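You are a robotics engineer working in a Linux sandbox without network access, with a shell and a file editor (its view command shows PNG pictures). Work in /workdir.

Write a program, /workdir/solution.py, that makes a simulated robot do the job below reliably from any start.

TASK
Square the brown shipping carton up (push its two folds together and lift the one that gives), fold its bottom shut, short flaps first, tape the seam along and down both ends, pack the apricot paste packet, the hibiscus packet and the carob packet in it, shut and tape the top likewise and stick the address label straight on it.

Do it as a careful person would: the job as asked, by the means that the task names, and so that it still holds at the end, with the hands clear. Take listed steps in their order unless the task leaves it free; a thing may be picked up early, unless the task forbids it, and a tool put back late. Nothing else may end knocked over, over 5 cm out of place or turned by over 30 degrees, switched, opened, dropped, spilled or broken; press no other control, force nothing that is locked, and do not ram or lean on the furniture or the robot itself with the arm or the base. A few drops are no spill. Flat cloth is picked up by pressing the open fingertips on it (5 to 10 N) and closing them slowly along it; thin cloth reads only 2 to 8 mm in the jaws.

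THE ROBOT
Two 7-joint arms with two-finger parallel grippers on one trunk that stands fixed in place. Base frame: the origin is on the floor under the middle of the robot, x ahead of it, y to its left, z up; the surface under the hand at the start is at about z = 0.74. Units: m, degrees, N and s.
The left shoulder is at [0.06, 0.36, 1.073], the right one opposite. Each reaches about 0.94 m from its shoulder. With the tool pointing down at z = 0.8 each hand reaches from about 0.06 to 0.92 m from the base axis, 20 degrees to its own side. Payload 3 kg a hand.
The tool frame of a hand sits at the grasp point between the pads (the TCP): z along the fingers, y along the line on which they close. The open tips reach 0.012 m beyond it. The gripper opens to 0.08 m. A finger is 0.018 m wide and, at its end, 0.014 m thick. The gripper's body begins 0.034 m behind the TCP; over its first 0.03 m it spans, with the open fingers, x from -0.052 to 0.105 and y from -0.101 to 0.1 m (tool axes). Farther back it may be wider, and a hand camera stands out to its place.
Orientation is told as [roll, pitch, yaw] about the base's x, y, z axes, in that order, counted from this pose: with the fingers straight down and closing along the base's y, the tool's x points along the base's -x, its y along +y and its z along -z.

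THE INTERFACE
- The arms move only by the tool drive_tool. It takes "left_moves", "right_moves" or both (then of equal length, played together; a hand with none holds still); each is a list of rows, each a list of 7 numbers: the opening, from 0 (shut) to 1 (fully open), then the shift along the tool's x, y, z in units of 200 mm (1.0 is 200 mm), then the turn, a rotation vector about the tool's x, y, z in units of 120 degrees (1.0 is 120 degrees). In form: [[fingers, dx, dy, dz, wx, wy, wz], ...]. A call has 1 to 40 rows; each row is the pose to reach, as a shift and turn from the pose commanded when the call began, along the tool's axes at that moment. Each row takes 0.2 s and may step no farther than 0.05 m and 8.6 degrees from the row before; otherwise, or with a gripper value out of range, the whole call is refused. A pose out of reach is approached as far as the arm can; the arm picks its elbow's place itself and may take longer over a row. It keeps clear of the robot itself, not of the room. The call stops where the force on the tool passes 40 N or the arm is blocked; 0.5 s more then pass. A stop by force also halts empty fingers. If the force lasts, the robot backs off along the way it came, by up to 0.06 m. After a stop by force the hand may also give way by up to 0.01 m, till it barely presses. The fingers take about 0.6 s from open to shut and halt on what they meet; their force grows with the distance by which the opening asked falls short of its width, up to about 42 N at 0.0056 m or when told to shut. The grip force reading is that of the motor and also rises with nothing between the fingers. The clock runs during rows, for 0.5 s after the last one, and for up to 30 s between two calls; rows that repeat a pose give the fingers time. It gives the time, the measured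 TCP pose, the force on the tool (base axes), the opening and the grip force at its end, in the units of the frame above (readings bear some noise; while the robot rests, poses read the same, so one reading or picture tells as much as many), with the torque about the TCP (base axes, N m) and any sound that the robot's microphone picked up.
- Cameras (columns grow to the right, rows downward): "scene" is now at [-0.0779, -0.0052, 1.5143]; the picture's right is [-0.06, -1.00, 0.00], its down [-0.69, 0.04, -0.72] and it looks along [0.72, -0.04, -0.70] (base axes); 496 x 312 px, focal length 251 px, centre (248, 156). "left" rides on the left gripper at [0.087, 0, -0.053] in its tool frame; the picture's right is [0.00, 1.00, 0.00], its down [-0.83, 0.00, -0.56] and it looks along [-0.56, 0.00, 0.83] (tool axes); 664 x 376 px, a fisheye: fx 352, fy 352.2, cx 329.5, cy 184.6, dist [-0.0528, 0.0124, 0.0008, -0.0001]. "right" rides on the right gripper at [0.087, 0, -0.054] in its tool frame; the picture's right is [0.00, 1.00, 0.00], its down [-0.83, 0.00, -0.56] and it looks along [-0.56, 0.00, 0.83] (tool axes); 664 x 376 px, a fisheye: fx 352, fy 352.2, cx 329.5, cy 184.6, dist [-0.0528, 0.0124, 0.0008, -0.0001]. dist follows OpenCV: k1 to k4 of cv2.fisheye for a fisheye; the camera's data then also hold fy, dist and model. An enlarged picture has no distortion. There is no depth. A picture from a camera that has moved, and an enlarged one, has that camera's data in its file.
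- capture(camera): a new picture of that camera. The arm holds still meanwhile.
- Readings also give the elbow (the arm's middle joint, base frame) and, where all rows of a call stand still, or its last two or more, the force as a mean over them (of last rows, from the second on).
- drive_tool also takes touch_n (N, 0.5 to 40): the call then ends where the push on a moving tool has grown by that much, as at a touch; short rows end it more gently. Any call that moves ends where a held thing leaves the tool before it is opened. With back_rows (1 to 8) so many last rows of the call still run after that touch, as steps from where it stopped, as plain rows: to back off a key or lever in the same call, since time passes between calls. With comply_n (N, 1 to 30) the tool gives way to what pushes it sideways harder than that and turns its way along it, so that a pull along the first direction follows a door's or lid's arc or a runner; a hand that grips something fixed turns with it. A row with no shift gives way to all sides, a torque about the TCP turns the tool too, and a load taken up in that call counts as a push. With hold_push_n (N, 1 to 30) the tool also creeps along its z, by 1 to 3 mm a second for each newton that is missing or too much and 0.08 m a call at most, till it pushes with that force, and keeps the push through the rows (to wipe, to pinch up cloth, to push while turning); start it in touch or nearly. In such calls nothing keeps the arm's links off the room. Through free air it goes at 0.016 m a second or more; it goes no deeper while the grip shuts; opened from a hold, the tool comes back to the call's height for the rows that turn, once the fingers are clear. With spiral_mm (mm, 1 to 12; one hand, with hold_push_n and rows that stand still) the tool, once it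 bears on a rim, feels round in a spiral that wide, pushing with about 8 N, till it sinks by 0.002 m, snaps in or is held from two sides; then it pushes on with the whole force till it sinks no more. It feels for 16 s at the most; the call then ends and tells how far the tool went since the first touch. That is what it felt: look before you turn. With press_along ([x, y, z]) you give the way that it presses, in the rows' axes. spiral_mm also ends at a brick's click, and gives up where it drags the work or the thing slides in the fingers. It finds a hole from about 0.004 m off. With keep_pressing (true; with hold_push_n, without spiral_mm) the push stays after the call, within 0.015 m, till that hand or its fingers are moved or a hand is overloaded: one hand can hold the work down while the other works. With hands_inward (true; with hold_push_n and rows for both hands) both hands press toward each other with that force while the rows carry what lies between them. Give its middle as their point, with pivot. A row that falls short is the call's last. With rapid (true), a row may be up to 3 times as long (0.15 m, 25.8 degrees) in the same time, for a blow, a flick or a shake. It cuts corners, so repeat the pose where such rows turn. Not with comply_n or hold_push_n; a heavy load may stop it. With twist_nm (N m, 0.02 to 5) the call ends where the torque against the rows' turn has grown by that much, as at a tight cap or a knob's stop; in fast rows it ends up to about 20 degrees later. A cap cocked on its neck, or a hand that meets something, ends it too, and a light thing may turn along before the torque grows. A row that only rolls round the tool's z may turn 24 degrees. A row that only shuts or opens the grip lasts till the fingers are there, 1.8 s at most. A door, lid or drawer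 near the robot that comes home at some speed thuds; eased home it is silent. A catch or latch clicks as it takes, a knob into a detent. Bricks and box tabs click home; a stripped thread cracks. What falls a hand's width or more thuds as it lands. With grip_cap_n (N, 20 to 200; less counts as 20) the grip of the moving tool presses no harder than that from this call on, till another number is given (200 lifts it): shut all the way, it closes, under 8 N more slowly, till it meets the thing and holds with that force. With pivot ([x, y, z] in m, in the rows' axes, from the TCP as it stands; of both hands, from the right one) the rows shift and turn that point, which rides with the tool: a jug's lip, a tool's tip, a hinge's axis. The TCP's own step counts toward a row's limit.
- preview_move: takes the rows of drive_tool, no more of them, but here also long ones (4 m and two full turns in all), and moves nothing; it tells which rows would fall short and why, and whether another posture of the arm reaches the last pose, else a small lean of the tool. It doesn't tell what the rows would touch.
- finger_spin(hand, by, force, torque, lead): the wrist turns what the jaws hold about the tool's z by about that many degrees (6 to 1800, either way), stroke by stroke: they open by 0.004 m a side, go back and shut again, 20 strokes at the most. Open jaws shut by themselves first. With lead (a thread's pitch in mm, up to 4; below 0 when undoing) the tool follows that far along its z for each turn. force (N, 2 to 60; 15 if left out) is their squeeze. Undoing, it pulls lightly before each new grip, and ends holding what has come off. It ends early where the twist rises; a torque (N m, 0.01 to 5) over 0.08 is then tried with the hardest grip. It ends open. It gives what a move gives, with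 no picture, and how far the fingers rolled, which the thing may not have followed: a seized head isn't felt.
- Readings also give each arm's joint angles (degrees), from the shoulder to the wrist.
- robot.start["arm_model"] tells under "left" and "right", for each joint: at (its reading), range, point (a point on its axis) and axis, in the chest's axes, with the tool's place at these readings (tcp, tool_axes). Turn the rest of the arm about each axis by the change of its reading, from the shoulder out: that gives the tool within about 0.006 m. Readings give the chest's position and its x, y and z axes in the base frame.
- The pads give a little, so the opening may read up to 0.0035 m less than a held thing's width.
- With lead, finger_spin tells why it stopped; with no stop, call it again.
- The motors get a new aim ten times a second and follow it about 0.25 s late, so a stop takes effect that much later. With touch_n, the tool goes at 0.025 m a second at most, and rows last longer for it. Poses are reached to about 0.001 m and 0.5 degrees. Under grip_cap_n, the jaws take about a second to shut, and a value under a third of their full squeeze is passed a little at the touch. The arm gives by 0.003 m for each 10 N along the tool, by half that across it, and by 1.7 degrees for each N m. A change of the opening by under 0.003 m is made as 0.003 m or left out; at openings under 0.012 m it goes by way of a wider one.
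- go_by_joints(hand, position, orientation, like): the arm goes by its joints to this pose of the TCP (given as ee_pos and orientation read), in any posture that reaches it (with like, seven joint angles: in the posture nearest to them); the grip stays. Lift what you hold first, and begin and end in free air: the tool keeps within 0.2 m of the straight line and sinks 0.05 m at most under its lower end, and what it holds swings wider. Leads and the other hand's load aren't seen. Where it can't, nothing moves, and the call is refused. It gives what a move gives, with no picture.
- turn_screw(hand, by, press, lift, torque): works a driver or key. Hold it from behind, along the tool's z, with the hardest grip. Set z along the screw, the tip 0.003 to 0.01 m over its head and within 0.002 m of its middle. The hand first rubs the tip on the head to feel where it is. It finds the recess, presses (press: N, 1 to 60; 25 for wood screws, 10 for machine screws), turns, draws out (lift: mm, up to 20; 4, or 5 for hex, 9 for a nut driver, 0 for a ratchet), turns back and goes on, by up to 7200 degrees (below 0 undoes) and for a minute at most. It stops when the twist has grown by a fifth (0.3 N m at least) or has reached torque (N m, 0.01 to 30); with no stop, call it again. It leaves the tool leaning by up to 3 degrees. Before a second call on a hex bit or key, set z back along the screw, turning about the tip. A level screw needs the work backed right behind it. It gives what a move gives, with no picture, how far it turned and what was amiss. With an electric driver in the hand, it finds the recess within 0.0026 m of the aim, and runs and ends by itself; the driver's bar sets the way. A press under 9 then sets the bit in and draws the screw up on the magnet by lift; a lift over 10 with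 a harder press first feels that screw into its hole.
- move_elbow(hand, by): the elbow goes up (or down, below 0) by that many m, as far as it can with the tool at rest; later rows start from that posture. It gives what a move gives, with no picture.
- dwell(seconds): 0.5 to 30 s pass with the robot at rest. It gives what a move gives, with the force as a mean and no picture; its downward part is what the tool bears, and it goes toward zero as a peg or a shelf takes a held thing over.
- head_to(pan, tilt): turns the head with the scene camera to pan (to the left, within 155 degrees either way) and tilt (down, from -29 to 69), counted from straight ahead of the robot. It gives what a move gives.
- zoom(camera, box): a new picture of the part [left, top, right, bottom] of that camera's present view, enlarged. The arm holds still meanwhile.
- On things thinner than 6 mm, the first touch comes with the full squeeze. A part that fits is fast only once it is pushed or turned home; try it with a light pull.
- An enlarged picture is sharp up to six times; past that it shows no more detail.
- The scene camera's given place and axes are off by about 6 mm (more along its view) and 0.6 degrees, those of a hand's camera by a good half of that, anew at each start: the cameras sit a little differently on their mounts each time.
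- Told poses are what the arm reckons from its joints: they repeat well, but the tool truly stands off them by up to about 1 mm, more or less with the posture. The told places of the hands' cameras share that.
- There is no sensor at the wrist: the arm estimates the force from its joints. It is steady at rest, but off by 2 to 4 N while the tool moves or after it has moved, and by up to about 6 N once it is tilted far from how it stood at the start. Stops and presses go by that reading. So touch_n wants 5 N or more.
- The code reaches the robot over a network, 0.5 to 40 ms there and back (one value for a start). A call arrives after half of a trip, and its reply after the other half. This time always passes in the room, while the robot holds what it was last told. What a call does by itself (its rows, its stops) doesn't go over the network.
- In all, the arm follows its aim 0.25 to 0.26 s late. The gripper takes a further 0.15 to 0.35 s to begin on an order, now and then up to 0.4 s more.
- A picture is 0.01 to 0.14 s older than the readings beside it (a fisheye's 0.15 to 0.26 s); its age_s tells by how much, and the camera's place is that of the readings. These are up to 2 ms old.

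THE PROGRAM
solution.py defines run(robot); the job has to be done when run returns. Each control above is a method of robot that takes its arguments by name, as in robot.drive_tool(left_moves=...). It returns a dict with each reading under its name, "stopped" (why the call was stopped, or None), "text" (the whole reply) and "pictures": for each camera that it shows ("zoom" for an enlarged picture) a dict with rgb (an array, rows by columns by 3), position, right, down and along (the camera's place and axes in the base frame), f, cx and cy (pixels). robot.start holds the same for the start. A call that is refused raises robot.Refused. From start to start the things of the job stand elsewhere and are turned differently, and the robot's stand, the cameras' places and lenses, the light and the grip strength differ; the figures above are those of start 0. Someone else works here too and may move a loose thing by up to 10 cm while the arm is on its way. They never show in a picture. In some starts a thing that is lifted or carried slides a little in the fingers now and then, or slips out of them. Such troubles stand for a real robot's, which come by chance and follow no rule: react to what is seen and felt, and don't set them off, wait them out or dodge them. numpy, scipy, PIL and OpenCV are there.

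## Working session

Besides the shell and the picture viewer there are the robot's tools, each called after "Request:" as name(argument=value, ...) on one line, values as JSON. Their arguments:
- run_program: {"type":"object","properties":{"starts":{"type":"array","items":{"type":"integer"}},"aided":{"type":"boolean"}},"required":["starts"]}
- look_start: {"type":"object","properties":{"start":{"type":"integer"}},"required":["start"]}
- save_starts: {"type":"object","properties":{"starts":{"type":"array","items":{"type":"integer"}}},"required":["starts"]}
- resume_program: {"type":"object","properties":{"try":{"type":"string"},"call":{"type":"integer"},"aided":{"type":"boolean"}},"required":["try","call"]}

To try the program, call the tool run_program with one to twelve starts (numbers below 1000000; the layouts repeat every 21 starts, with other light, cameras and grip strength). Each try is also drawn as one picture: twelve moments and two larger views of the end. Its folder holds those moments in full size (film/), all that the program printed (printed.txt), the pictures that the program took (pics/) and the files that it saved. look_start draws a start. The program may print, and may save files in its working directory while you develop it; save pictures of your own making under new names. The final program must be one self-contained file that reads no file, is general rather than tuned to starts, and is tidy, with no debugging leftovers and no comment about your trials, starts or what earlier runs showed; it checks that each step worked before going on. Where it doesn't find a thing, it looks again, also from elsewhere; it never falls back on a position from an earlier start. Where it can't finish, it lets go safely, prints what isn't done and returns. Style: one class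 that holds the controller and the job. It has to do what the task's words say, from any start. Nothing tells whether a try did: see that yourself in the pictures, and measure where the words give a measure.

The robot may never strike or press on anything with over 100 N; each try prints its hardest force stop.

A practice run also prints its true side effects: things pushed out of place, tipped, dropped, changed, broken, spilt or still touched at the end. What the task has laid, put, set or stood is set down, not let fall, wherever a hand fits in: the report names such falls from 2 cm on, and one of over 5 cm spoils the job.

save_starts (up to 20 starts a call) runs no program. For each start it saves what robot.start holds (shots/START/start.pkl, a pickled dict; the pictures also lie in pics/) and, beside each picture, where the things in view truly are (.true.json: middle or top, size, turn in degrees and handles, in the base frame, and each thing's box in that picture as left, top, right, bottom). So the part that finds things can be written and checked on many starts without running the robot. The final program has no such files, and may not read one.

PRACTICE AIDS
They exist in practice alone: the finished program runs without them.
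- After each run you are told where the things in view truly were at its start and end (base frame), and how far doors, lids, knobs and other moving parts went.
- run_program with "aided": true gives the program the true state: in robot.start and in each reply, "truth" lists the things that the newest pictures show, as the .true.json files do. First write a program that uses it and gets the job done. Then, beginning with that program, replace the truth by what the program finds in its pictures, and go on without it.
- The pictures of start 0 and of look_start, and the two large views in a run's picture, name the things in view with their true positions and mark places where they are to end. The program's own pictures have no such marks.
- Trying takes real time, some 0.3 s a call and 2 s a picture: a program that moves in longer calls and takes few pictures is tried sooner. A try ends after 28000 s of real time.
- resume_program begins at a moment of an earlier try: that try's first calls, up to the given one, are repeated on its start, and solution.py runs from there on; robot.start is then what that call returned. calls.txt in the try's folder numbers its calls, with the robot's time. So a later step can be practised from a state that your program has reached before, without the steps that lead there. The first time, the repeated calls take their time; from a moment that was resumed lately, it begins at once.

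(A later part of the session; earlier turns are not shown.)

View /workdir/tmp/scenes0.png

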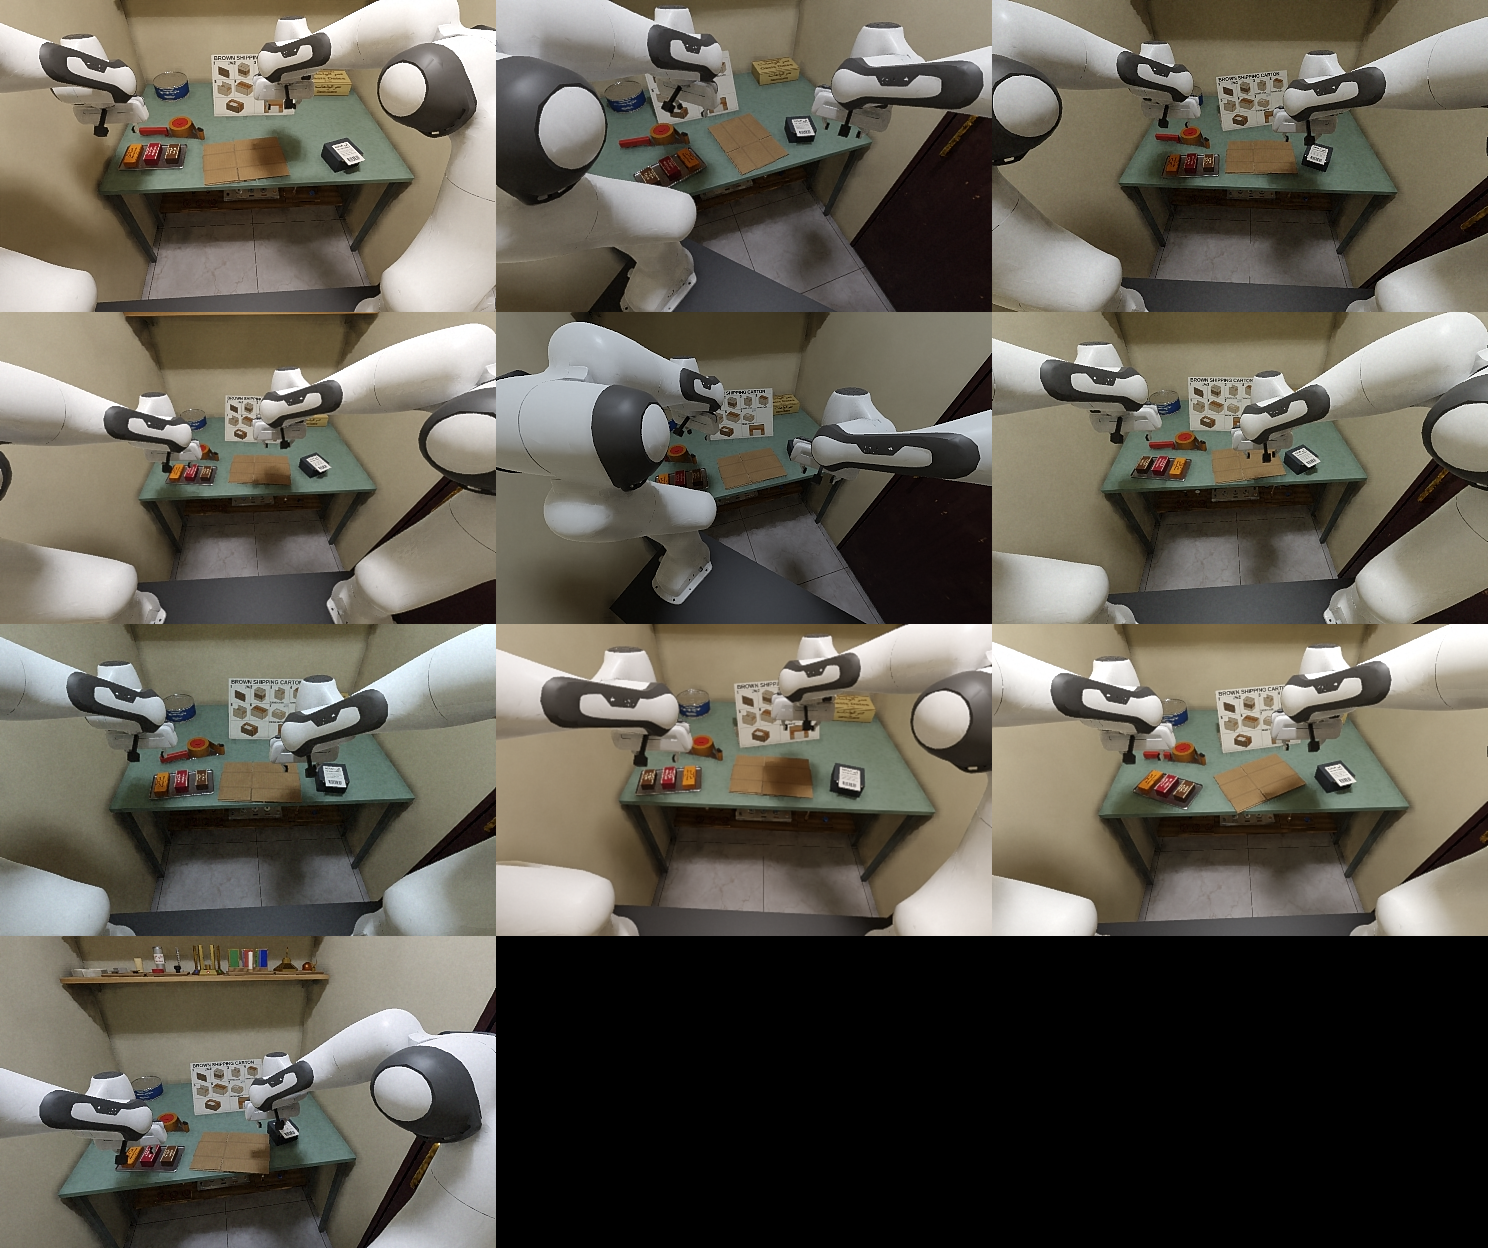

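View /workdir/tmp/scenes1.png

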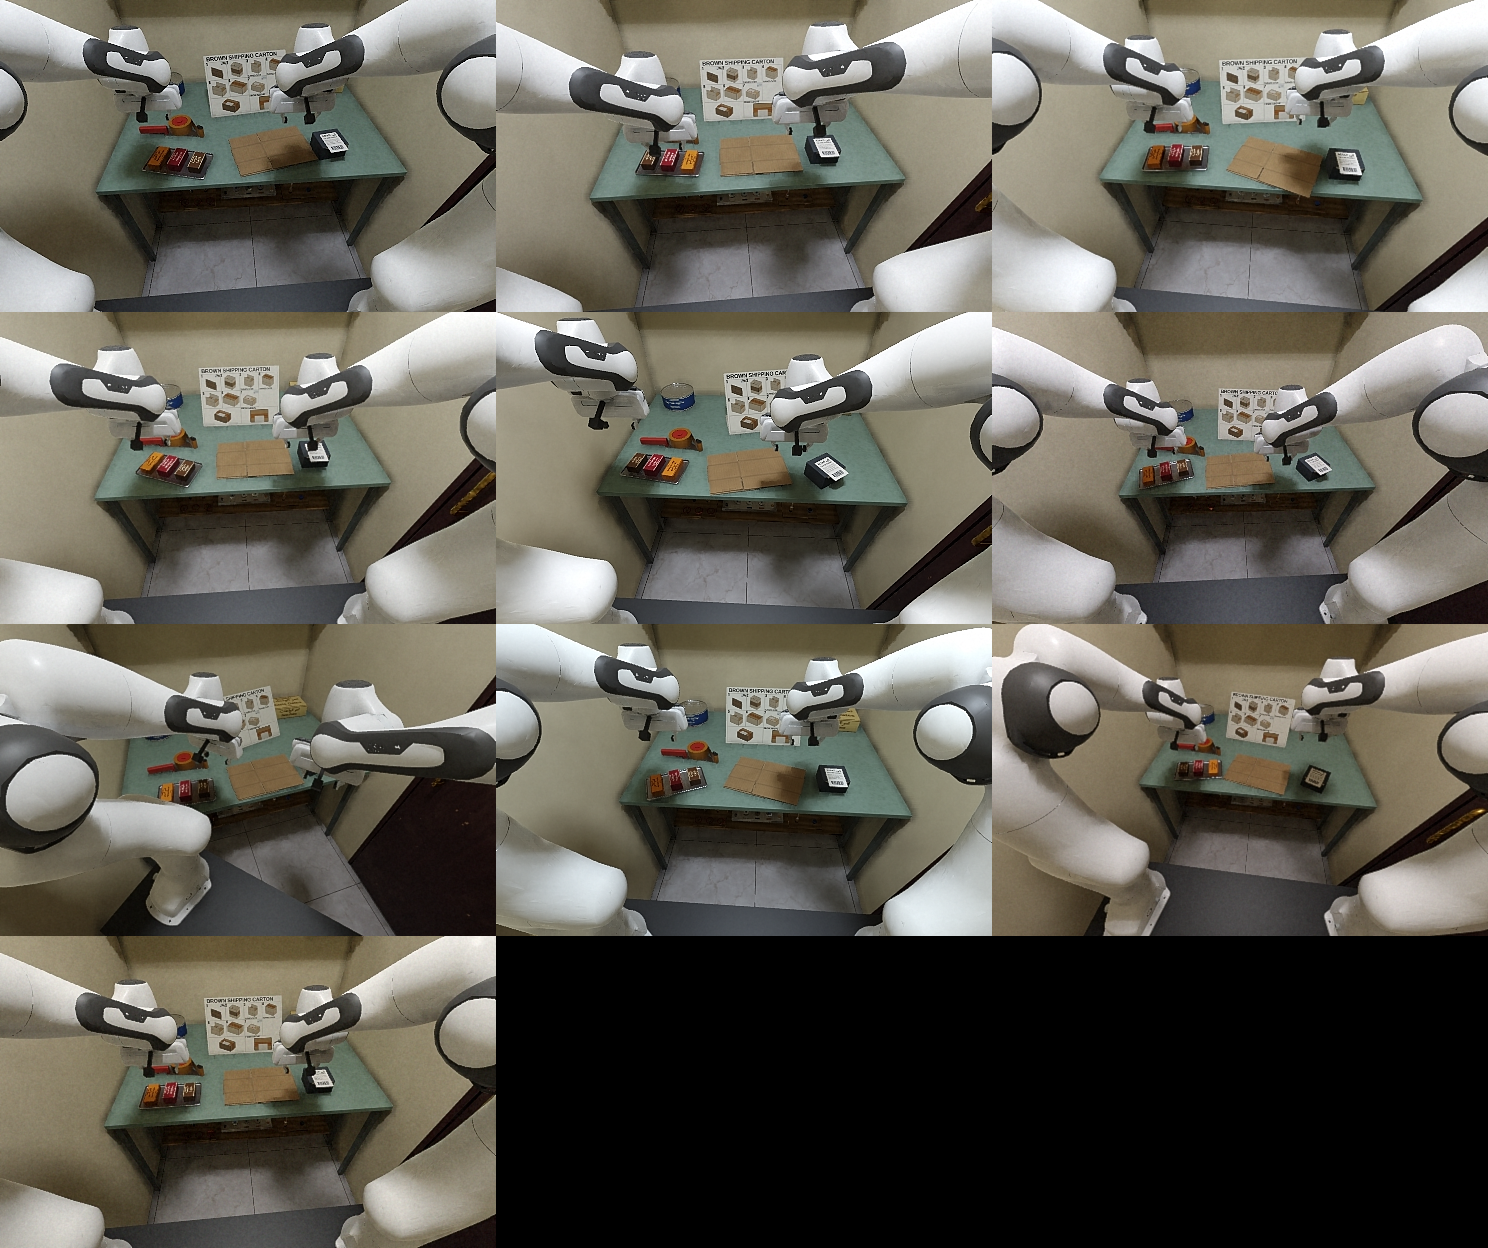

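View /workdir/tmp/r0.png

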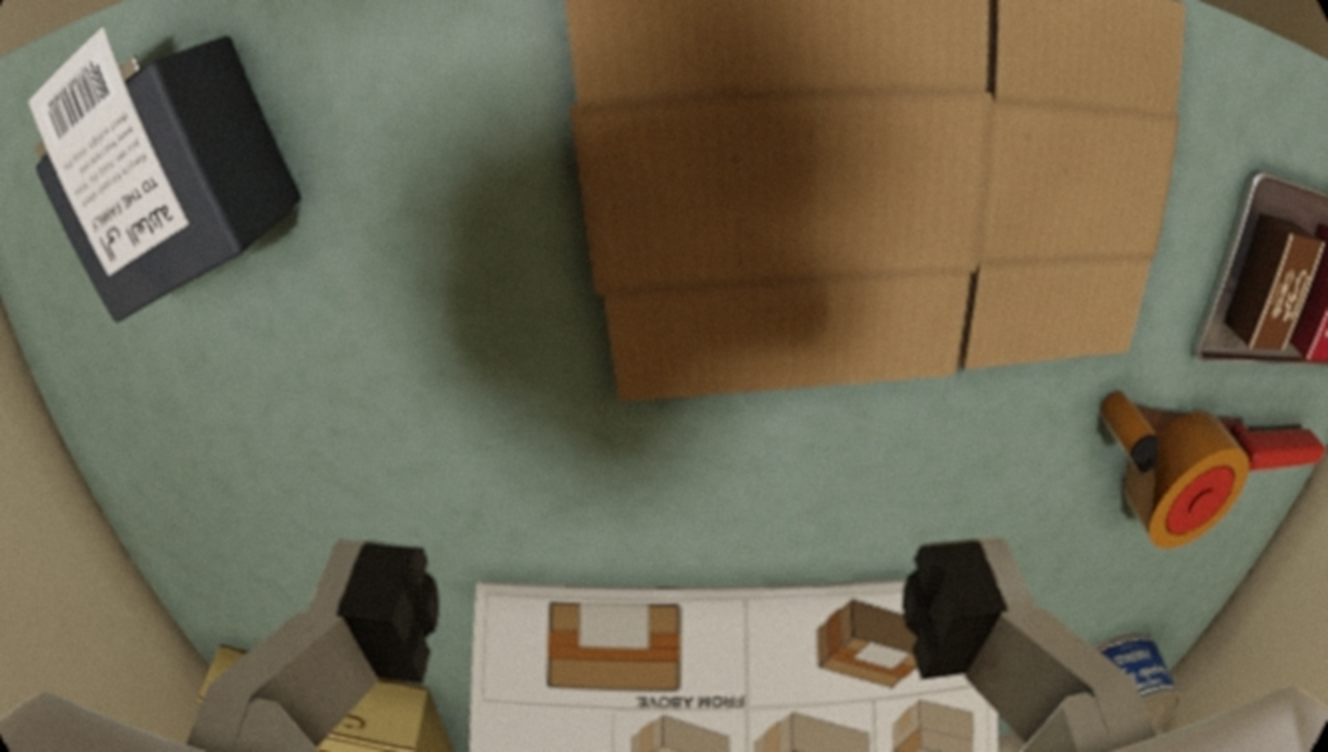

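```bash
cd /workdir; python3 -c "
import json,pickle
for i in range(20):
    T={}
    for c in ['scene','left','right']:
        for t in json.load(open(f'shots/{i}/pics/000_{c}.true.json'))['things']: T[t['name']]=t
    d=pickle.load(open(f'shots/{i}/start.pkl','rb'))
    print(i,'L',d['left_ee_pos'],d['left_orientation'],'R',d['right_ee_pos'],d['right_orientation'],d['head pan, tilt'])
    for n,t in T.items():
        if 'centre' in t and 'size' in t: print('    ',n,t['centre'],t['size'],t['yaw'])
" | head -170
```

```text
0 L [0.5783, 0.3648, 1.0151] [0.0, 0.1, 0.0] R [0.6739, -0.1675, 1.0219] [0.0, 0.0, 0.0] [-3.5, 44.1]
     brown shipping carton [0.688, 0.038, 0.742] [0.21, 0.101, 0.004] -85.0
     apricot paste packet [0.73, 0.441, 0.759] [0.112, 0.052, 0.03] -1.0
     hibiscus packet [0.729, 0.356, 0.764] [0.1, 0.052, 0.04] -1.0
     carob packet [0.727, 0.271, 0.762] [0.09, 0.05, 0.036] -1.0
     address label [0.637, -0.451, 0.815] [0.076, 0.114, 0.0] -73.0
     packet tray [0.729, 0.356, 0.746] [0.27, 0.15, 0.012] -91.0
     label feeder [0.662, -0.443, 0.777] [0.12, 0.118, 0.075] -73.0
1 L [0.4178, 0.461, 1.0682] [0.0, 0.0, 0.0] R [0.5335, 0.0129, 1.0564] [-0.1, 0.1, 0.1] [25.7, 46.4]
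     brown shipping carton [0.64, 0.334, 0.742] [0.21, 0.101, 0.004] 55.0
     apricot paste packet [0.452, 0.559, 0.759] [0.112, 0.052, 0.03] -117.0
     hibiscus packet [0.376, 0.597, 0.764] [0.1, 0.052, 0.04] -117.0
     carob packet [0.3, 0.635, 0.762] [0.09, 0.05, 0.036] -117.0
     address label [0.802, 0.165, 0.815] [0.076, 0.114, 0.0] -59.0
     packet tray [0.376, 0.597, 0.746] [0.27, 0.15, 0.012] 153.0
     red tape gun [0.501, 0.777, 0.769] [0.307, 0.125, 0.058] -51.0
     label feeder [0.825, 0.178, 0.777] [0.12, 0.118, 0.075] -59.0
2 L [0.6006, 0.2759, 1.0404] [0.0, 0.0, 0.0] R [0.5297, -0.1797, 1.0426] [0.0, 0.0, -0.1] [2.9, 42.7]
     brown shipping carton [0.753, 0.003, 0.742] [0.21, 0.101, 0.004] -89.0
     apricot paste packet [0.663, 0.355, 0.759] [0.112, 0.052, 0.03] 5.0
     hibiscus packet [0.67, 0.27, 0.764] [0.1, 0.052, 0.04] 5.0
     carob packet [0.677, 0.185, 0.762] [0.09, 0.05, 0.036] 5.0
     address label [0.703, -0.332, 0.815] [0.076, 0.114, 0.0] -114.0
     packet tray [0.67, 0.27, 0.746] [0.27, 0.15, 0.012] -85.0
     label feeder [0.727, -0.342, 0.777] [0.12, 0.118, 0.075] -114.0
     red tape gun [0.871, 0.351, 0.769] [0.307, 0.125, 0.058] -93.0
3 L [0.4938, 0.2535, 1.0121] [0.0, 0.0, 0.0] R [0.5398, -0.1473, 1.0617] [0.0, 0.1, 0.0] [-2.7, 42.5]
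     brown shipping carton [0.747, -0.038, 0.742] [0.21, 0.101, 0.004] -97.0
     apricot paste packet [0.717, 0.369, 0.759] [0.112, 0.052, 0.03] -6.0
     hibiscus packet [0.708, 0.285, 0.764] [0.1, 0.052, 0.04] -6.0
     carob packet [0.698, 0.2, 0.762] [0.09, 0.05, 0.036] -6.0
     address label [0.69, -0.425, 0.815] [0.076, 0.114, 0.0] -66.0
     packet tray [0.708, 0.285, 0.746] [0.27, 0.15, 0.012] -96.0
     label feeder [0.714, -0.415, 0.777] [0.12, 0.118, 0.075] -66.0
4 L [0.3909, 0.5208, 1.0575] [0.0, 0.0, 0.0] R [0.409, 0.037, 1.0465] [0.0, 0.0, 0.0] [28.6, 45.4]
     brown shipping carton [0.562, 0.435, 0.742] [0.21, 0.101, 0.004] -45.0
     apricot paste packet [0.277, 0.714, 0.759] [0.112, 0.052, 0.03] 42.0
     hibiscus packet [0.334, 0.651, 0.764] [0.1, 0.052, 0.04] 42.0
     carob packet [0.391, 0.588, 0.762] [0.09, 0.05, 0.036] 42.0
     address label [0.824, 0.167, 0.815] [0.076, 0.114, 0.0] -58.0
     packet tray [0.334, 0.651, 0.746] [0.27, 0.15, 0.012] -48.0
     red tape gun [0.459, 0.831, 0.769] [0.307, 0.125, 0.058] -59.0
5 L [0.5314, 0.3061, 1.0778] [0.0, 0.0, -0.1] R [0.5011, -0.1192, 1.0055] [0.0, 0.0, 0.0] [-4.0, 44.4]
     brown shipping carton [0.738, -0.023, 0.742] [0.21, 0.101, 0.004] -84.0
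     apricot paste packet [0.712, 0.246, 0.759] [0.112, 0.052, 0.03] 171.0
     hibiscus packet [0.726, 0.33, 0.764] [0.1, 0.052, 0.04] 171.0
     carob packet [0.739, 0.414, 0.762] [0.09, 0.05, 0.036] 171.0
     address label [0.686, -0.373, 0.815] [0.076, 0.114, 0.0] -62.0
     packet tray [0.726, 0.33, 0.746] [0.27, 0.15, 0.012] 81.0
     label feeder [0.709, -0.36, 0.777] [0.12, 0.118, 0.075] -62.0
6 L [0.549, 0.297, 1.0157] [0.0, 0.0, 0.0] R [0.4849, -0.1869, 0.9942] [0.0, 0.0, 0.0] [-2.5, 45.4]
     brown shipping carton [0.686, -0.011, 0.742] [0.21, 0.101, 0.004] -95.0
     apricot paste packet [0.667, 0.342, 0.759] [0.112, 0.052, 0.03] 5.0
     hibiscus packet [0.675, 0.258, 0.764] [0.1, 0.052, 0.04] 5.0
     carob packet [0.682, 0.173, 0.762] [0.09, 0.05, 0.036] 5.0
     address label [0.622, -0.378, 0.815] [0.076, 0.114, 0.0] -99.0
     packet tray [0.675, 0.258, 0.746] [0.27, 0.15, 0.012] -85.0
     label feeder [0.648, -0.382, 0.777] [0.12, 0.118, 0.075] -99.0
7 L [0.4513, 0.2674, 1.0613] [0.0, 0.0, 0.0] R [0.663, -0.1541, 1.0361] [0.0, 0.0, 0.0] [2.4, 44.8]
     brown shipping carton [0.732, -0.013, 0.742] [0.21, 0.101, 0.004] -94.0
     apricot paste packet [0.681, 0.27, 0.759] [0.112, 0.052, 0.03] -172.0
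     hibiscus packet [0.669, 0.355, 0.764] [0.1, 0.052, 0.04] -172.0
     carob packet [0.657, 0.439, 0.762] [0.09, 0.05, 0.036] -172.0
     address label [0.648, -0.387, 0.815] [0.076, 0.114, 0.0] -105.0
     label feeder [0.674, -0.393, 0.777] [0.12, 0.118, 0.075] -105.0
     packet tray [0.669, 0.355, 0.746] [0.27, 0.15, 0.012] 98.0
8 L [0.5297, 0.2713, 1.0433] [0.0, 0.1, 0.1] R [0.5405, -0.2121, 1.0634] [0.0, 0.0, -0.2] [-2.3, 44.1]
     brown shipping carton [0.694, -0.052, 0.742] [0.21, 0.101, 0.004] -64.0
     apricot paste packet [0.717, 0.362, 0.759] [0.112, 0.052, 0.03] -24.0
     hibiscus packet [0.683, 0.284, 0.764] [0.1, 0.052, 0.04] -24.0
     carob packet [0.648, 0.206, 0.762] [0.09, 0.05, 0.036] -24.0
     address label [0.674, -0.449, 0.815] [0.076, 0.114, 0.0] -74.0
     packet tray [0.683, 0.284, 0.746] [0.27, 0.15, 0.012] -114.0
     label feeder [0.699, -0.442, 0.777] [0.12, 0.118, 0.075] -74.0
9 L [0.4905, 0.262, 0.9846] [0.0, 0.0, 0.0] R [0.5682, -0.2069, 0.9822] [0.0, -0.1, -0.1] [-8.6, 31.6]
     brown shipping carton [0.692, 0.012, 0.742] [0.21, 0.101, 0.004] -103.0
     apricot paste packet [0.7, 0.395, 0.759] [0.112, 0.052, 0.03] -10.0
     hibiscus packet [0.686, 0.311, 0.764] [0.1, 0.052, 0.04] -10.0
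     carob packet [0.671, 0.227, 0.762] [0.09, 0.05, 0.036] -10.0
     address label [0.713, -0.324, 0.815] [0.076, 0.114, 0.0] -76.0
     label feeder [0.738, -0.318, 0.777] [0.12, 0.118, 0.075] -76.0
     packet tray [0.686, 0.311, 0.746] [0.27, 0.15, 0.012] -100.0
10 L [0.6322, 0.2543, 1.0191] [0.0, 0.0, 0.0] R [0.5694, -0.2261, 1.0291] [0.0, 0.0, 0.0] [-4.0, 44.2]
     brown shipping carton [0.721, -0.107, 0.742] [0.21, 0.101, 0.004] -79.0
     apricot paste packet [0.705, 0.312, 0.759] [0.112, 0.052, 0.03] -15.0
     hibiscus packet [0.682, 0.23, 0.764] [0.1, 0.052, 0.04] -15.0
     carob packet [0.66, 0.148, 0.762] [0.09, 0.05, 0.036] -15.0
     address label [0.681, -0.429, 0.815] [0.076, 0.114, 0.0] -82.0
     packet tray [0.682, 0.23, 0.746] [0.27, 0.15, 0.012] -105.0
     label feeder [0.707, -0.425, 0.777] [0.12, 0.118, 0.075] -82.0
     red tape gun [0.906, 0.282, 0.769] [0.307, 0.125, 0.058] -91.0
11 L [0.5193, 0.1878, 1.0052] [0.0, 0.0, -0.1] R [0.4911, -0.228, 1.0677] [0.0, 0.0, 0.0] [-3.7, 43.2]
     brown shipping carton [0.745, -0.065, 0.742] [0.21, 0.101, 0.004] -90.0
     apricot paste packet [0.705, 0.166, 0.759] [0.112, 0.052, 0.03] 173.0
     hibiscus packet [0.716, 0.25, 0.764] [0.1, 0.052, 0.04] 173.0
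     carob packet [0.727, 0.334, 0.762] [0.09, 0.05, 0.036] 173.0
     address label [0.689, -0.41, 0.815] [0.076, 0.114, 0.0] -90.0
     packet tray [0.716, 0.25, 0.746] [0.27, 0.15, 0.012] 83.0
     label feeder [0.715, -0.41, 0.777] [0.12, 0.118, 0.075] -90.0
12 L [0.5739, 0.3173, 1.0029] [0.1, 0.0, -0.1] R [0.6316, -0.1732, 1.0101] [0.0, 0.0, 0.0] [4.9, 44.5]
     brown shipping carton [0.715, -0.007, 0.742] [0.21, 0.101, 0.004] -110.0
     apricot paste packet [0.677, 0.433, 0.759] [0.112, 0.052, 0.03] 6.0
     hibiscus packet [0.686, 0.349, 0.764] [0.1, 0.052, 0.04] 6.0
     carob packet [0.695, 0.264, 0.762] [0.09, 0.05, 0.036] 6.0
     address label [0.648, -0.343, 0.815] [0.076, 0.114, 0.0] -91.0
     packet tray [0.686, 0.349, 0.746] [0.27, 0.15, 0.012] -84.0
     label feeder [0.674, -0.344, 0.777] [0.12, 0.118, 0.075] -91.0
13 L [0.5251, 0.2569, 1.0395] [0.0, 0.0, 0.0] R [0.5227, -0.2279, 1.0077] [0.0, 0.1, 0.0] [-3.2, 45.5]
     brown shipping carton [0.745, -0.015, 0.742] [0.21, 0.101, 0.004] -90.0
     apricot paste packet [0.729, 0.381, 0.759] [0.112, 0.052, 0.03] -22.0
     hibiscus packet [0.697, 0.302, 0.764] [0.1, 0.052, 0.04] -22.0
     carob packet [0.665, 0.223, 0.762] [0.09, 0.05, 0.036] -22.0
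     address label [0.689, -0.36, 0.815] [0.076, 0.114, 0.0] -90.0
     label feeder [0.715, -0.36, 0.777] [0.12, 0.118, 0.075] -90.0
     packet tray [0.697, 0.302, 0.746] [0.27, 0.15, 0.012] -112.0
14 L [0.5416, 0.4112, 1.0835] [0.0, 0.0, -0.2] R [0.5472, -0.1196, 1.0092] [0.0, 0.0, -0.1] [2.1, 43.8]
     brown shipping carton [0.697, 0.092, 0.742] [0.21, 0.101, 0.004] -78.0
     apricot paste packet [0.686, 0.349, 0.759] [0.112, 0.052, 0.03] 171.0
     hibiscus packet [0.699, 0.433, 0.764] [0.1, 0.052, 0.04] 171.0
     carob packet [0.712, 0.517, 0.762] [0.09, 0.05, 0.036] 171.0
     address label [0.66, -0.321, 0.815] [0.076, 0.114, 0.0] -56.0
     label feeder [0.681, -0.306, 0.777] [0.12, 0.118, 0.075] -56.0
     packet tray [0.699, 0.433, 0.746] [0.27, 0.15, 0.012] 81.0
15 L [0.5725, 0.2721, 0.9822] [0.0, 0.0, 0.0] R [0.5213, -0.1914, 0.9765] [0.0, 0.0, -0.1] [-2.5, 44.1]
     brown shipping carton [0.7, 0.03, 0.742] [0.21, 0.101, 0.004] -87.0
     apricot paste packet [0.661, 0.418, 0.759] [0.112, 0.052, 0.03] 16.0
     hibiscus packet [0.685, 0.337, 0.764] [0.1, 0.052, 0.04] 16.0
     carob packet [0.709, 0.255, 0.762] [0.09, 0.05, 0.036] 16.0
     address label [0.645, -0.434, 0.815] [0.076, 0.114, 0.0] -66.0
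     packet tray [0.685, 0.337, 0.746] [0.27, 0.15, 0.012] -74.0
     label feeder [0.668, -0.424, 0.777] [0.12, 0.118, 0.075] -66.0
     red tape gun [0.89, 0.296, 0.769] [0.307, 0.125, 0.058] -96.0
16 L [0.3755, 0.4151, 1.0261] [-0.1, -0.1, 0.0] R [0.4064, 0.0569, 1.0545] [0.1, 0.0, 0.1] [28.1, 45.2]
     brown shipping carton [0.587, 0.387, 0.742] [0.21, 0.101, 0.004] -44.0
     apricot paste packet [0.299, 0.68, 0.759] [0.112, 0.052, 0.03] 39.0
     hibiscus packet [0.353, 0.614, 0.764] [0.1, 0.052, 0.04] 39.0
     carob packet [0.407, 0.548, 0.762] [0.09, 0.05, 0.036] 39.0
     address label [0.802, 0.111, 0.815] [0.076, 0.114, 0.0] -32.0
     packet tray [0.353, 0.614, 0.746] [0.27, 0.15, 0.012] -51.0
     red tape gun [0.484, 0.776, 0.769] [0.307, 0.125, 0.058] -45.0
17 L [0.5756, 0.3288, 1.069] [0.0, 0.0, 0.0] R [0.6431, -0.1797, 1.027] [0.0, -0.1, 0.0] [3.5, 43.6]
     brown shipping carton [0.755, 0.009, 0.742] [0.21, 0.101, 0.004] -107.0
     apricot paste packet [0.646, 0.443, 0.759] [0.112, 0.052, 0.03] 23.0
     hibiscus packet [0.679, 0.365, 0.764] [0.1, 0.052, 0.04] 23.0
     carob packet [0.712, 0.286, 0.762] [0.09, 0.05, 0.036] 23.0
     address label [0.689, -0.36, 0.815] [0.076, 0.114, 0.0] -90.0
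     label feeder [0.715, -0.36, 0.777] [0.12, 0.118, 0.075] -90.0
     packet tray [0.679, 0.365, 0.746] [0.27, 0.15, 0.012] -67.0
18 L [0.585, 0.3294, 0.9977] [0.0, 0.0, 0.0] R [0.6106, -0.2169, 1.0725] [0.0, 0.0, 0.0] [6.6, 45.8]
     brown shipping carton [0.739, 0.056, 0.742] [0.21, 0.101, 0.004] -103.0
     apricot paste packet [0.711, 0.249, 0.759] [0.112, 0.052, 0.03] -168.0
     hibiscus packet [0.694, 0.333, 0.764] [0.1, 0.052, 0.04] -168.0
     carob packet [0.677, 0.416, 0.762] [0.09, 0.05, 0.036] -168.0
     address label [0.65, -0.31, 0.815] [0.076, 0.114, 0.0] -116.0
     packet tray [0.694, 0.333, 0.746] [0.27, 0.15, 0.012] 102.0
     label feeder [0.674, -0.321, 0.777] [0.12, 0.118, 0.075] -116.0
     red tape gun [0.9, 0.389, 0.769] [0.307, 0.125, 0.058] -88.0
19 L [0.5474, 0.2318, 1.0214] [0.0, 0.0, 0.0] R [0.5445, -0.2457, 0.9937] [0.1, 0.0, -0.2] [-5.4, 44.5]
     brown shipping carton [0.745, -0.065, 0.742] [0.21, 0.101, 0.004] -90.0
     apricot paste packet [0.705, 0.365, 0.759] [0.112, 0.052, 0.03] 0.0
     hibiscus packet [0.705, 0.28, 0.764] [0.1, 0.052, 0.04] 0.0
     carob packet [0.705, 0.195, 0.762] [0.09, 0.05, 0.036] 0.0
     address label [0.689, -0.41, 0.815] [0.076, 0.114, 0.0] -90.0
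     label feeder [0.715, -0.41, 0.777] [0.12, 0.118, 0.075] -90.0
     packet tray [0.705, 0.28, 0.746] [0.27, 0.15, 0.012] -90.0
```

```bash
mkdir -p /workdir/dev; cd /workdir; cat > dev/base.py <<'EOF'
import numpy as np, cv2, math, time
from scipy.spatial.transform import Rotation as Rot, Slerp
from PIL import Image
R0 = np.diag([-1.0, 1.0, -1.0])
def ori(r=0,p=0,y=0): return Rot.from_euler('xyz',[r,p,y],degrees=True).as_matrix()@R0
def rot(axis,deg):
    a=np.array(axis,float); return Rot.from_rotvec(a/np.linalg.norm(a)*np.radians(deg)).as_matrix()
def tool(z,x):
    z=np.array(z,float); z/=np.linalg.norm(z); x=np.array(x,float); x-=z*(x@z); x/=np.linalg.norm(x)
    return np.column_stack([x,np.cross(z,x),z])
V=lambda *a: np.array(a,float)
class B:
    def __init__(s,robot):
        s.r=robot; s.last=robot.start; s.cmd={}; s.op={}
        for h in ('left','right'):
            s.cmd[h]=s.pose(h); s.op[h]=min(1,s.last[h+'_opening']/0.08)
    def pose(s,h): return np.array(s.last[h+'_ee_pos'],float), ori(*s.last[h+'_orientation'])
    def F(s,h): return np.array(s.last[h+'_wrist_force'])
    def rows(s,h,path):
        p0,Ra=s.cmd[h]
        return [[float(o),*map(float,Ra.T@(p-p0)/0.2),*map(float,Rot.from_matrix(Ra.T@R).as_rotvec()/np.radians(120))] for p,R,o in path]
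    def play(s,paths,**kw):
        n=len(next(iter(paths.values())))
        for i in range(0,n,40):
            part={h:p[i:i+40] for h,p in paths.items()}
            out=s.r.drive_tool(**{h+'_moves':s.rows(h,p) for h,p in part.items()},**kw)
            s.last=out
            for h,p in part.items():
                s.op[h]=p[-1][2]
                s.cmd[h]=s.pose(h) if out['stopped'] or kw.get('hold_push_n') or kw.get('comply_n') else p[-1][:2]
            if out['stopped']: break
        return out
    def go(s,left=None,right=None,step=0.04,turn=7.5,hold=0,**kw):
        T={h:t for h,t in (('left',left),('right',right)) if t is not None}
        n=1; G={}
        for h,t in T.items():
            t=list(t)+[None]*(3-len(t)); p0,Ra=s.cmd[h]
            p=p0 if t[0] is None else np.array(t[0],float); R=Ra if t[1] is None else t[1]; o=s.op[h] if t[2] is None else t[2]
            w=Rot.from_matrix(Ra.T@R).as_rotvec(); G[h]=(p0,Ra,p,w,o)
            n=max(n,math.ceil(np.linalg.norm(p-p0)/step),math.ceil(np.degrees(np.linalg.norm(w))/turn))
        paths={h:[(p0+(p-p0)*min(1,k/n),Ra@Rot.from_rotvec(w*min(1,k/n)).as_matrix(),o) for k in range(1,n+1+hold)] for h,(p0,Ra,p,w,o) in G.items()}
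        return s.play(paths,**kw)
    def show(s,tag=''):
        o=s.last
        print(tag,'t=%.1f'%o['time'],'stop=',o['stopped'])
        for h in ('left','right'):
            print('   ',h,o[h+'_ee_pos'],o[h+'_orientation'],'F',o[h+'_wrist_force'],'T',o[h+'_torque'],'op',o[h+'_opening'],o[h+'_grip_force'],'q',o[h+'_joint angles'])
    def cap(s,c): 
        o=s.r.capture(camera=c); return o['pictures'][c]
    def zoom(s,c,box): 
        o=s.r.zoom(camera=c,box=[int(b) for b in box]); return o['pictures']['zoom']
def project(pic,P):
    d=np.asarray(P,float)-pic['position']; x,y,z=d@pic['right'],d@pic['down'],d@pic['along']
    if pic.get('model')=='fisheye':
        r=np.hypot(x,y)+1e-12; t=np.arctan2(r,z); k=pic['dist']; td=t*(1+k[0]*t**2+k[1]*t**4+k[2]*t**6+k[3]*t**8)
        return np.stack([pic['cx']+pic['f']*td*x/r,pic['cy']+pic['fy']*td*y/r],-1)
    return np.stack([pic['cx']+pic['f']*x/z,pic['cy']+pic['f']*y/z],-1)
def zoom_at(b,c,P,w):
    pic=b.cap(c); u,v=project(pic,P); H,W=pic['rgb'].shape[:2]; h=w*H/W
    u=min(max(u,w/2),W-w/2); v=min(max(v,h/2),H-h/2)
    return b.zoom(c,[u-w/2,v-h/2,u+w/2,v+h/2])
EOF
cat > dev/e1.py <<'EOF'
def run(robot):
    b=B(robot)
    print(robot.start.get('truth'))
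    o=b.go(left=(V(0.5,0.45,1.15),),right=(V(0.5,-0.45,1.15),)); print(o['text']); print(o.keys(), o['pictures'].keys())
    p=zoom_at(b,'scene',V(1.05,-0.02,0.85),110); print({k:(v if k!='rgb' else v.shape) for k,v in p.items()})
    p=zoom_at(b,'scene',V(0.88,0.35,0.77),90)
    p=zoom_at(b,'scene',V(0.66,-0.44,0.79),83)
    # card from the right hand
    b.go(right=(V(0.80,-0.05,0.95),ori(0,-35,0)))
    b.show(); p=b.cap('right'); p=b.zoom('right',[166,60,498,248]);print({k:(v if k!='rgb' else v.shape) for k,v in p.items()})
    b.go(right=(V(0.66,-0.44,0.92),ori(0,0,0)),left=(V(0.85,0.38,0.92),ori(0,0,0)))
    b.show(); b.cap('right'); b.cap('left')
    b.go(right=(V(0.53,-0.46,0.84),ori(0,-40,0)),left=(V(0.88,0.36,0.95),ori(0,25,0)))
    b.show(); b.cap('right'); b.cap('left')
    b.go(right=(V(0.62,-0.27,0.92),ori(0,0,0)),left=(V(0.85,0.1,0.92),ori(0,0,0)))
    b.go(right=(V(0.63,-0.3,0.83),ori(0,0,-75)),left=(V(0.87,0.15,0.82),ori(0,0,90)))
    b.show(); b.cap('right'); b.cap('left')
EOF
cat dev/base.py dev/e1.py > solution.py
```

```text
(no output)
```

Request:
run_program(starts=[0], aided=true)

```text
start 0: the program ran to its end; ended at 20 s after 20 calls; force stops 0; side effects: parcel gun is still touched; picture: runs/002_start0/film.png
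truly, at the start (base frame, m): brown shipping carton middle [0.688, 0.038, 0.742], turned -85.0 degrees; apricot paste packet middle [0.73, 0.441, 0.759], turned -1.0 degrees; brown shipping carton inside top [0.643, 0.034, 0.813], turned -85.0 degrees; hibiscus packet middle [0.729, 0.356, 0.764], turned -1.0 degrees; carob packet middle [0.727, 0.271, 0.762], turned -1.0 degrees; address label middle [0.637, -0.451, 0.815], turned -73.0 degrees; brown shipping carton back wall middle [0.7, -0.102, 0.751], turned to 178.0 degrees (shut 90.0, open 0.0); brown shipping carton back bottom flap middle [0.614, -0.109, 0.751], turned to 0.0 degrees (shut 90.0, open 0.0); brown shipping carton back top flap middle [0.786, -0.094, 0.751], turned to 0.0 degrees (shut 90.0, open 0.0); packet tray middle [0.729, 0.356, 0.746], turned -91.0 degrees; brown shipping carton front bottom flap middle [0.602, 0.03, 0.742], turned to 0.0 degrees (shut 90.0, open 0.0); brown shipping carton left wall middle [0.685, 0.073, 0.748], turned to 2.0 degrees (shut 90.0, open 0.0); brown shipping carton front top flap middle [0.774, 0.045, 0.742], turned to 0.0 degrees (shut 90.0, open 0.0); brown shipping carton left bottom flap middle [0.603, 0.066, 0.748], turned to 0.0 degrees (shut 90.0, open 0.0); label feeder middle [0.662, -0.443, 0.777], turned -73.0 degrees; brown shipping carton left top flap middle [0.767, 0.08, 0.748], turned to 0.0 degrees (shut 90.0, open 0.0)
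truly, at the end (base frame, m): brown shipping carton middle [0.688, 0.038, 0.742], turned -85.0 degrees; brown shipping carton inside top [0.643, 0.034, 0.813], turned -85.0 degrees; hibiscus packet middle [0.729, 0.356, 0.764], turned -1.0 degrees; carob packet middle [0.727, 0.271, 0.762], turned -1.0 degrees; address label middle [0.637, -0.451, 0.815], turned -73.0 degrees; red tape gun middle [0.898, 0.297, 0.769], turned -85.0 degrees; brown shipping carton left top flap middle [0.767, 0.08, 0.748], turned to 0.0 degrees (shut 90.0, open 0.0); label feeder middle [0.662, -0.443, 0.777], turned -73.0 degrees; brown shipping carton front top flap middle [0.774, 0.045, 0.742], turned to 0.0 degrees (shut 90.0, open 0.0); brown shipping carton back wall middle [0.7, -0.102, 0.751], turned to 178.0 degrees (shut 90.0, open 0.0); brown shipping carton back bottom flap middle [0.614, -0.109, 0.751], turned to 0.0 degrees (shut 90.0, open 0.0); brown shipping carton back top flap middle [0.786, -0.094, 0.751], turned to 0.0 degrees (shut 90.0, open 0.0); brown shipping carton left wall middle [0.685, 0.073, 0.748], turned to 2.0 degrees (shut 90.0, open 0.0); packet tray middle [0.729, 0.356, 0.746], turned -91.0 degrees; brown shipping carton left bottom flap middle [0.603, 0.066, 0.748], turned to 0.0 degrees (shut 90.0, open 0.0); brown shipping carton front bottom flap middle [0.602, 0.03, 0.742], turned to 0.0 degrees (shut 90.0, open 0.0)
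truly, parts that move: brown shipping carton back wall turns from 90 (shut) to 0 (open) degrees: 178 at the start, 178 to 178 on the way, 178 at the end; brown shipping carton back bottom flap turns from 90 (shut) to 0 (open) degrees: 0 at the start, 0 to 0 on the way, 0 at the end; brown shipping carton back top flap turns from 90 (shut) to 0 (open) degrees: 0 at the start, 0 to 0 on the way, 0 at the end; brown shipping carton front bottom flap turns from 90 (shut) to 0 (open) degrees: 0 at the start, 0 to 0 on the way, 0 at the end; brown shipping carton left wall turns from 90 (shut) to 0 (open) degrees: 2 at the start, 2 to 2 on the way, 2 at the end; brown shipping carton front top flap turns from 90 (shut) to 0 (open) degrees: 0 at the start, 0 to 0 on the way, 0 at the end; brown shipping carton left bottom flap turns from 90 (shut) to 0 (open) degrees: 0 at the start, 0 to 0 on the way, 0 at the end; brown shipping carton left top flap turns from 90 (shut) to 0 (open) degrees: 0 at the start, 0 to 0 on the way, 0 at the end
 z of: [130.0, -250.0]
chest position: [0.0003, 0.0001, 1.073]
chest axes: [[1.0, 0.0, -0.0002], [0.0, 1.0, -0.0001], [0.0002, 0.0001, 1.0]]
head pan, tilt: [-3.5, 44.1]
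dict_keys(['stopped', 'text', 'time', 'left_ee_pos', 'left_orientation', 'left_wrist_force', 'left_torque', 'left_opening', 'left_grip_force', 'left_joint angles', 'left_elbow', 'right_ee_pos', 'right_orientation', 'right_wrist_force', 'right_torque', 'right_opening', 'right_grip_force', 'right_joint angles', 'right_elbow', "left joints allow a turn about the tool's z of", "right joints allow a turn about the tool's z of", 'chest position', 'chest axes', 'head pan, tilt', 'truth', 'pictures']) dict_keys([])
{'position': array([-0.0781, -0.0053,  1.5143]), 'right': array([-6.070e-02, -9.982e-01, -1.000e-04]), 'down': array([-0.6945,  0.0423, -0.7183]), 'along': array([ 0.717 , -0.0435, -0.6958]), 'f': 1132.9, 'cx': 297.6, 'cy': 433.3, 'age_s': 0.042, 'rgb': (312, 496, 3)}
 t=6.0 stop= None
    left [0.4995, 0.4495, 1.1499] [0.1, 0.0, 0.0] F [1.0, -0.4, 0.0] T [0.14, 0.04, -0.07] op 0.08 0.1 q [-4.9, -20.0, -5.8, 128.0, -2.2, 71.9, -9.7]
    right [0.7994, -0.0499, 0.9501] [0.1, -35.0, -0.2] F [-0.4, -2.3, -0.7] T [0.46, -0.06, 0.15] op 0.08 0.0 q [26.6, 41.1, -4.7, 87.0, -28.9, 22.0, 48.1]
{'position': array([ 0.6981, -0.049 ,  0.9432]), 'right': array([1.5e-03, 1.0e+00, 7.0e-04]), 'down': array([ 0.3548, -0.0012,  0.935 ]), 'along': array([ 0.935 , -0.0011, -0.3548]), 'f': 606.9, 'cx': 325.8, 'cy': 396.0, 'age_s': 0.179, 'rgb': (664, 664, 3)}
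 t=9.7 stop= None
    left [0.8497, 0.38, 0.9213] [0.0, 0.0, 0.0] F [0.2, 1.0, -2.1] T [-0.31, 0.11, -0.14] op 0.08 0.0 q [-0.6, 58.0, -1.7, 50.3, 1.5, 71.8, -2.0]
    right [0.6597, -0.44, 0.92] [-0.1, 0.0, -0.2] F [0.9, -0.3, -1.5] T [0.17, 0.11, 0.01] op 0.08 0.0 q [-14.6, 20.5, 7.4, 114.7, -3.7, 44.9, -5.0]
 t=12.6 stop= None
    left [0.8534, 0.3775, 0.9249] [0.1, 3.0, 0.0] F [-0.7, 0.4, -1.3] T [-0.03, 0.0, -0.04] op 0.08 0.1 q [-0.7, 68.7, -1.7, 29.7, 1.4, 84.6, -1.5]
    right [0.6168, -0.446, 0.8936] [0.1, -13.7, 0.2] F [-0.7, -0.1, -0.2] T [0.32, 0.04, 0.06] op 0.08 0.1 q [57.6, 35.3, -65.3, 128.9, 62.5, 36.1, -51.9]
 t=19.7 stop= None
    left [0.8931, 0.1665, 0.8204] [-20.9, 0.3, 89.9] F [-4.5, -0.2, 28.8] T [0.06, 1.23, 0.01] op 0.0793 0.1 q [22.7, 72.8, -18.5, 47.3, 16.6, 41.6, 99.5]
    right [0.7018, -0.2863, 0.8393] [-26.0, 6.7, -76.5] F [-1.3, 1.4, -1.1] T [-0.28, 0.0, -0.01] op 0.08 0.1 q [41.3, 69.6, -60.2, 70.3, 50.9, 96.8, 57.6]
```

```bash
cd /workdir/runs/002_start0; ls . pics film; cat calls.txt | cut -c1-250; head -c 6000 printed.txt | tail -c 2200
```

```text
.:
calls.txt
film
film.png
pics
printed.txt
solution.py

film:
00_0s.png
01_2s.png
02_2s.png
03_2s.png
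04_2s.png
05_3s.png
06_3s.png
07_10s.png
08_10s.png
09_16s.png
10_16s.png
11_20s.png

pics:
000_left.json
000_left.png
000_right.json
000_right.png
000_scene.json
000_scene.png
002_scene.json
002_scene.png
003_zoom.json
003_zoom.png
004_scene.json
004_scene.png
005_zoom.json
005_zoom.png
006_scene.json
006_scene.png
007_zoom.json
007_zoom.png
009_right.json
009_right.png
010_zoom.json
010_zoom.png
013_right.json
013_right.png
014_left.json
014_left.png
016_right.json
016_right.png
017_left.json
017_left.png
021_right.json
021_right.png
022_left.json
022_left.png
1 2.4 s drive_tool
2 2.4 s capture
3 2.5 s zoom
4 2.5 s capture
5 2.5 s zoom
6 2.6 s capture
7 2.6 s zoom
8 6.0 s drive_tool
9 6.0 s capture
10 6.0 s zoom
11 9.7 s drive_tool
12 9.7 s capture
13 9.8 s capture
14 12.6 s drive_tool
15 12.6 s capture
16 12.7 s capture
17 15.9 s drive_tool
18 19.7 s drive_tool
19 19.7 s capture
20 19.8 s capture
['stopped', 'text', 'time', 'left_ee_pos', 'left_orientation', 'left_wrist_force', 'left_torque', 'left_opening', 'left_grip_force', 'left_joint angles', 'left_elbow', 'right_ee_pos', 'right_orientation', 'right_wrist_force', 'right_torque', 'right_opening', 'right_grip_force', 'right_joint angles', 'right_elbow', "left joints allow a turn about the tool's z of", "right joints allow a turn about the tool's z of", 'chest position', 'chest axes', 'head pan, tilt', 'truth', 'pictures']) dict_keys([])
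{'position': array([-0.0781, -0.0053,  1.5143]), 'right': array([-6.070e-02, -9.982e-01, -1.000e-04]), 'down': array([-0.6945,  0.0423, -0.7183]), 'along': array([ 0.717 , -0.0435, -0.6958]), 'f': 1132.9, 'cx': 297.6, 'cy': 433.3, 'age_s': 0.042, 'rgb': (312, 496, 3)}
 t=6.0 stop= None
    left [0.4995, 0.4495, 1.1499] [0.1, 0.0, 0.0] F [1.0, -0.4, 0.0] T [0.14, 0.04, -0.07] op 0.08 0.1 q [-4.9, -20.0, -5.8, 128.0, -2.2, 71.9, -9.7]
    right [0.7994, -0.0499, 0.9501] [0.1, -35.0, -0.2] F [-0.4, -2.3, -0.7] T [0.46, -0.06, 0.15] op 0.08 0.0 q [26.6, 41.1, -4.7, 87.0, -28.9, 22.0, 48.1]
{'position': array([ 0.6981, -0.049 ,  0.9432]), 'right': array([1.5e-03, 1.0e+00, 7.0e-04]), 'down': array([ 0.3548, -0.0012,  0.935 ]), 'along': array([ 0.935 , -0.0011, -0.3548]), 'f': 606.9, 'cx': 325.8, 'cy': 396.0, 'age_s': 0.179, 'rgb': (664, 664, 3)}
 t=9.7 stop= None
    left [0.8497, 0.38, 0.9213] [0.0, 0.0, 0.0] F [0.2, 1.0, -2.1] T [-0.31, 0.11, -0.14] op 0.08 0.0 q [-0.6, 58.0, -1.7, 50.3, 1.5, 71.8, -2.0]
    right [0.6597, -0.44, 0.92] [-0.1, 0.0, -0.2] F [0.9, -0.3, -1.5] T [0.17, 0.11, 0.01] op 0.08 0.0 q [-14.6, 20.5, 7.4, 114.7, -3.7, 44.9, -5.0]
 t=12.6 stop= None
    left [0.8534, 0.3775, 0.9249] [0.1, 3.0, 0.0] F [-0.7, 0.4, -1.3] T [-0.03, 0.0, -0.04] op 0.08 0.1 q [-0.7, 68.7, -1.7, 29.7, 1.4, 84.6, -1.5]
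    right [0.6168, -0.446, 0.8936] [0.1, -13.7, 0.2] F [-0.7, -0.1, -0.2] T [0.32, 0.04, 0.06] op 0.08 0.1 q [57.6, 35.3, -65.3, 128.9, 62.5, 36.1, -51.9]
 t=19.7 stop= None
    left [0.8931, 0.1665, 0.8204] [-20.9, 0.3, 89.9] F [-4.5, -0.2, 28.8] T [0.06, 1.23, 0.01] op 0.0793 0.1 q [22.7, 72.8, -18.5, 47.3, 16.6, 41.6, 99.5]
    right [0.7018, -0.2863, 0.8393] 
```

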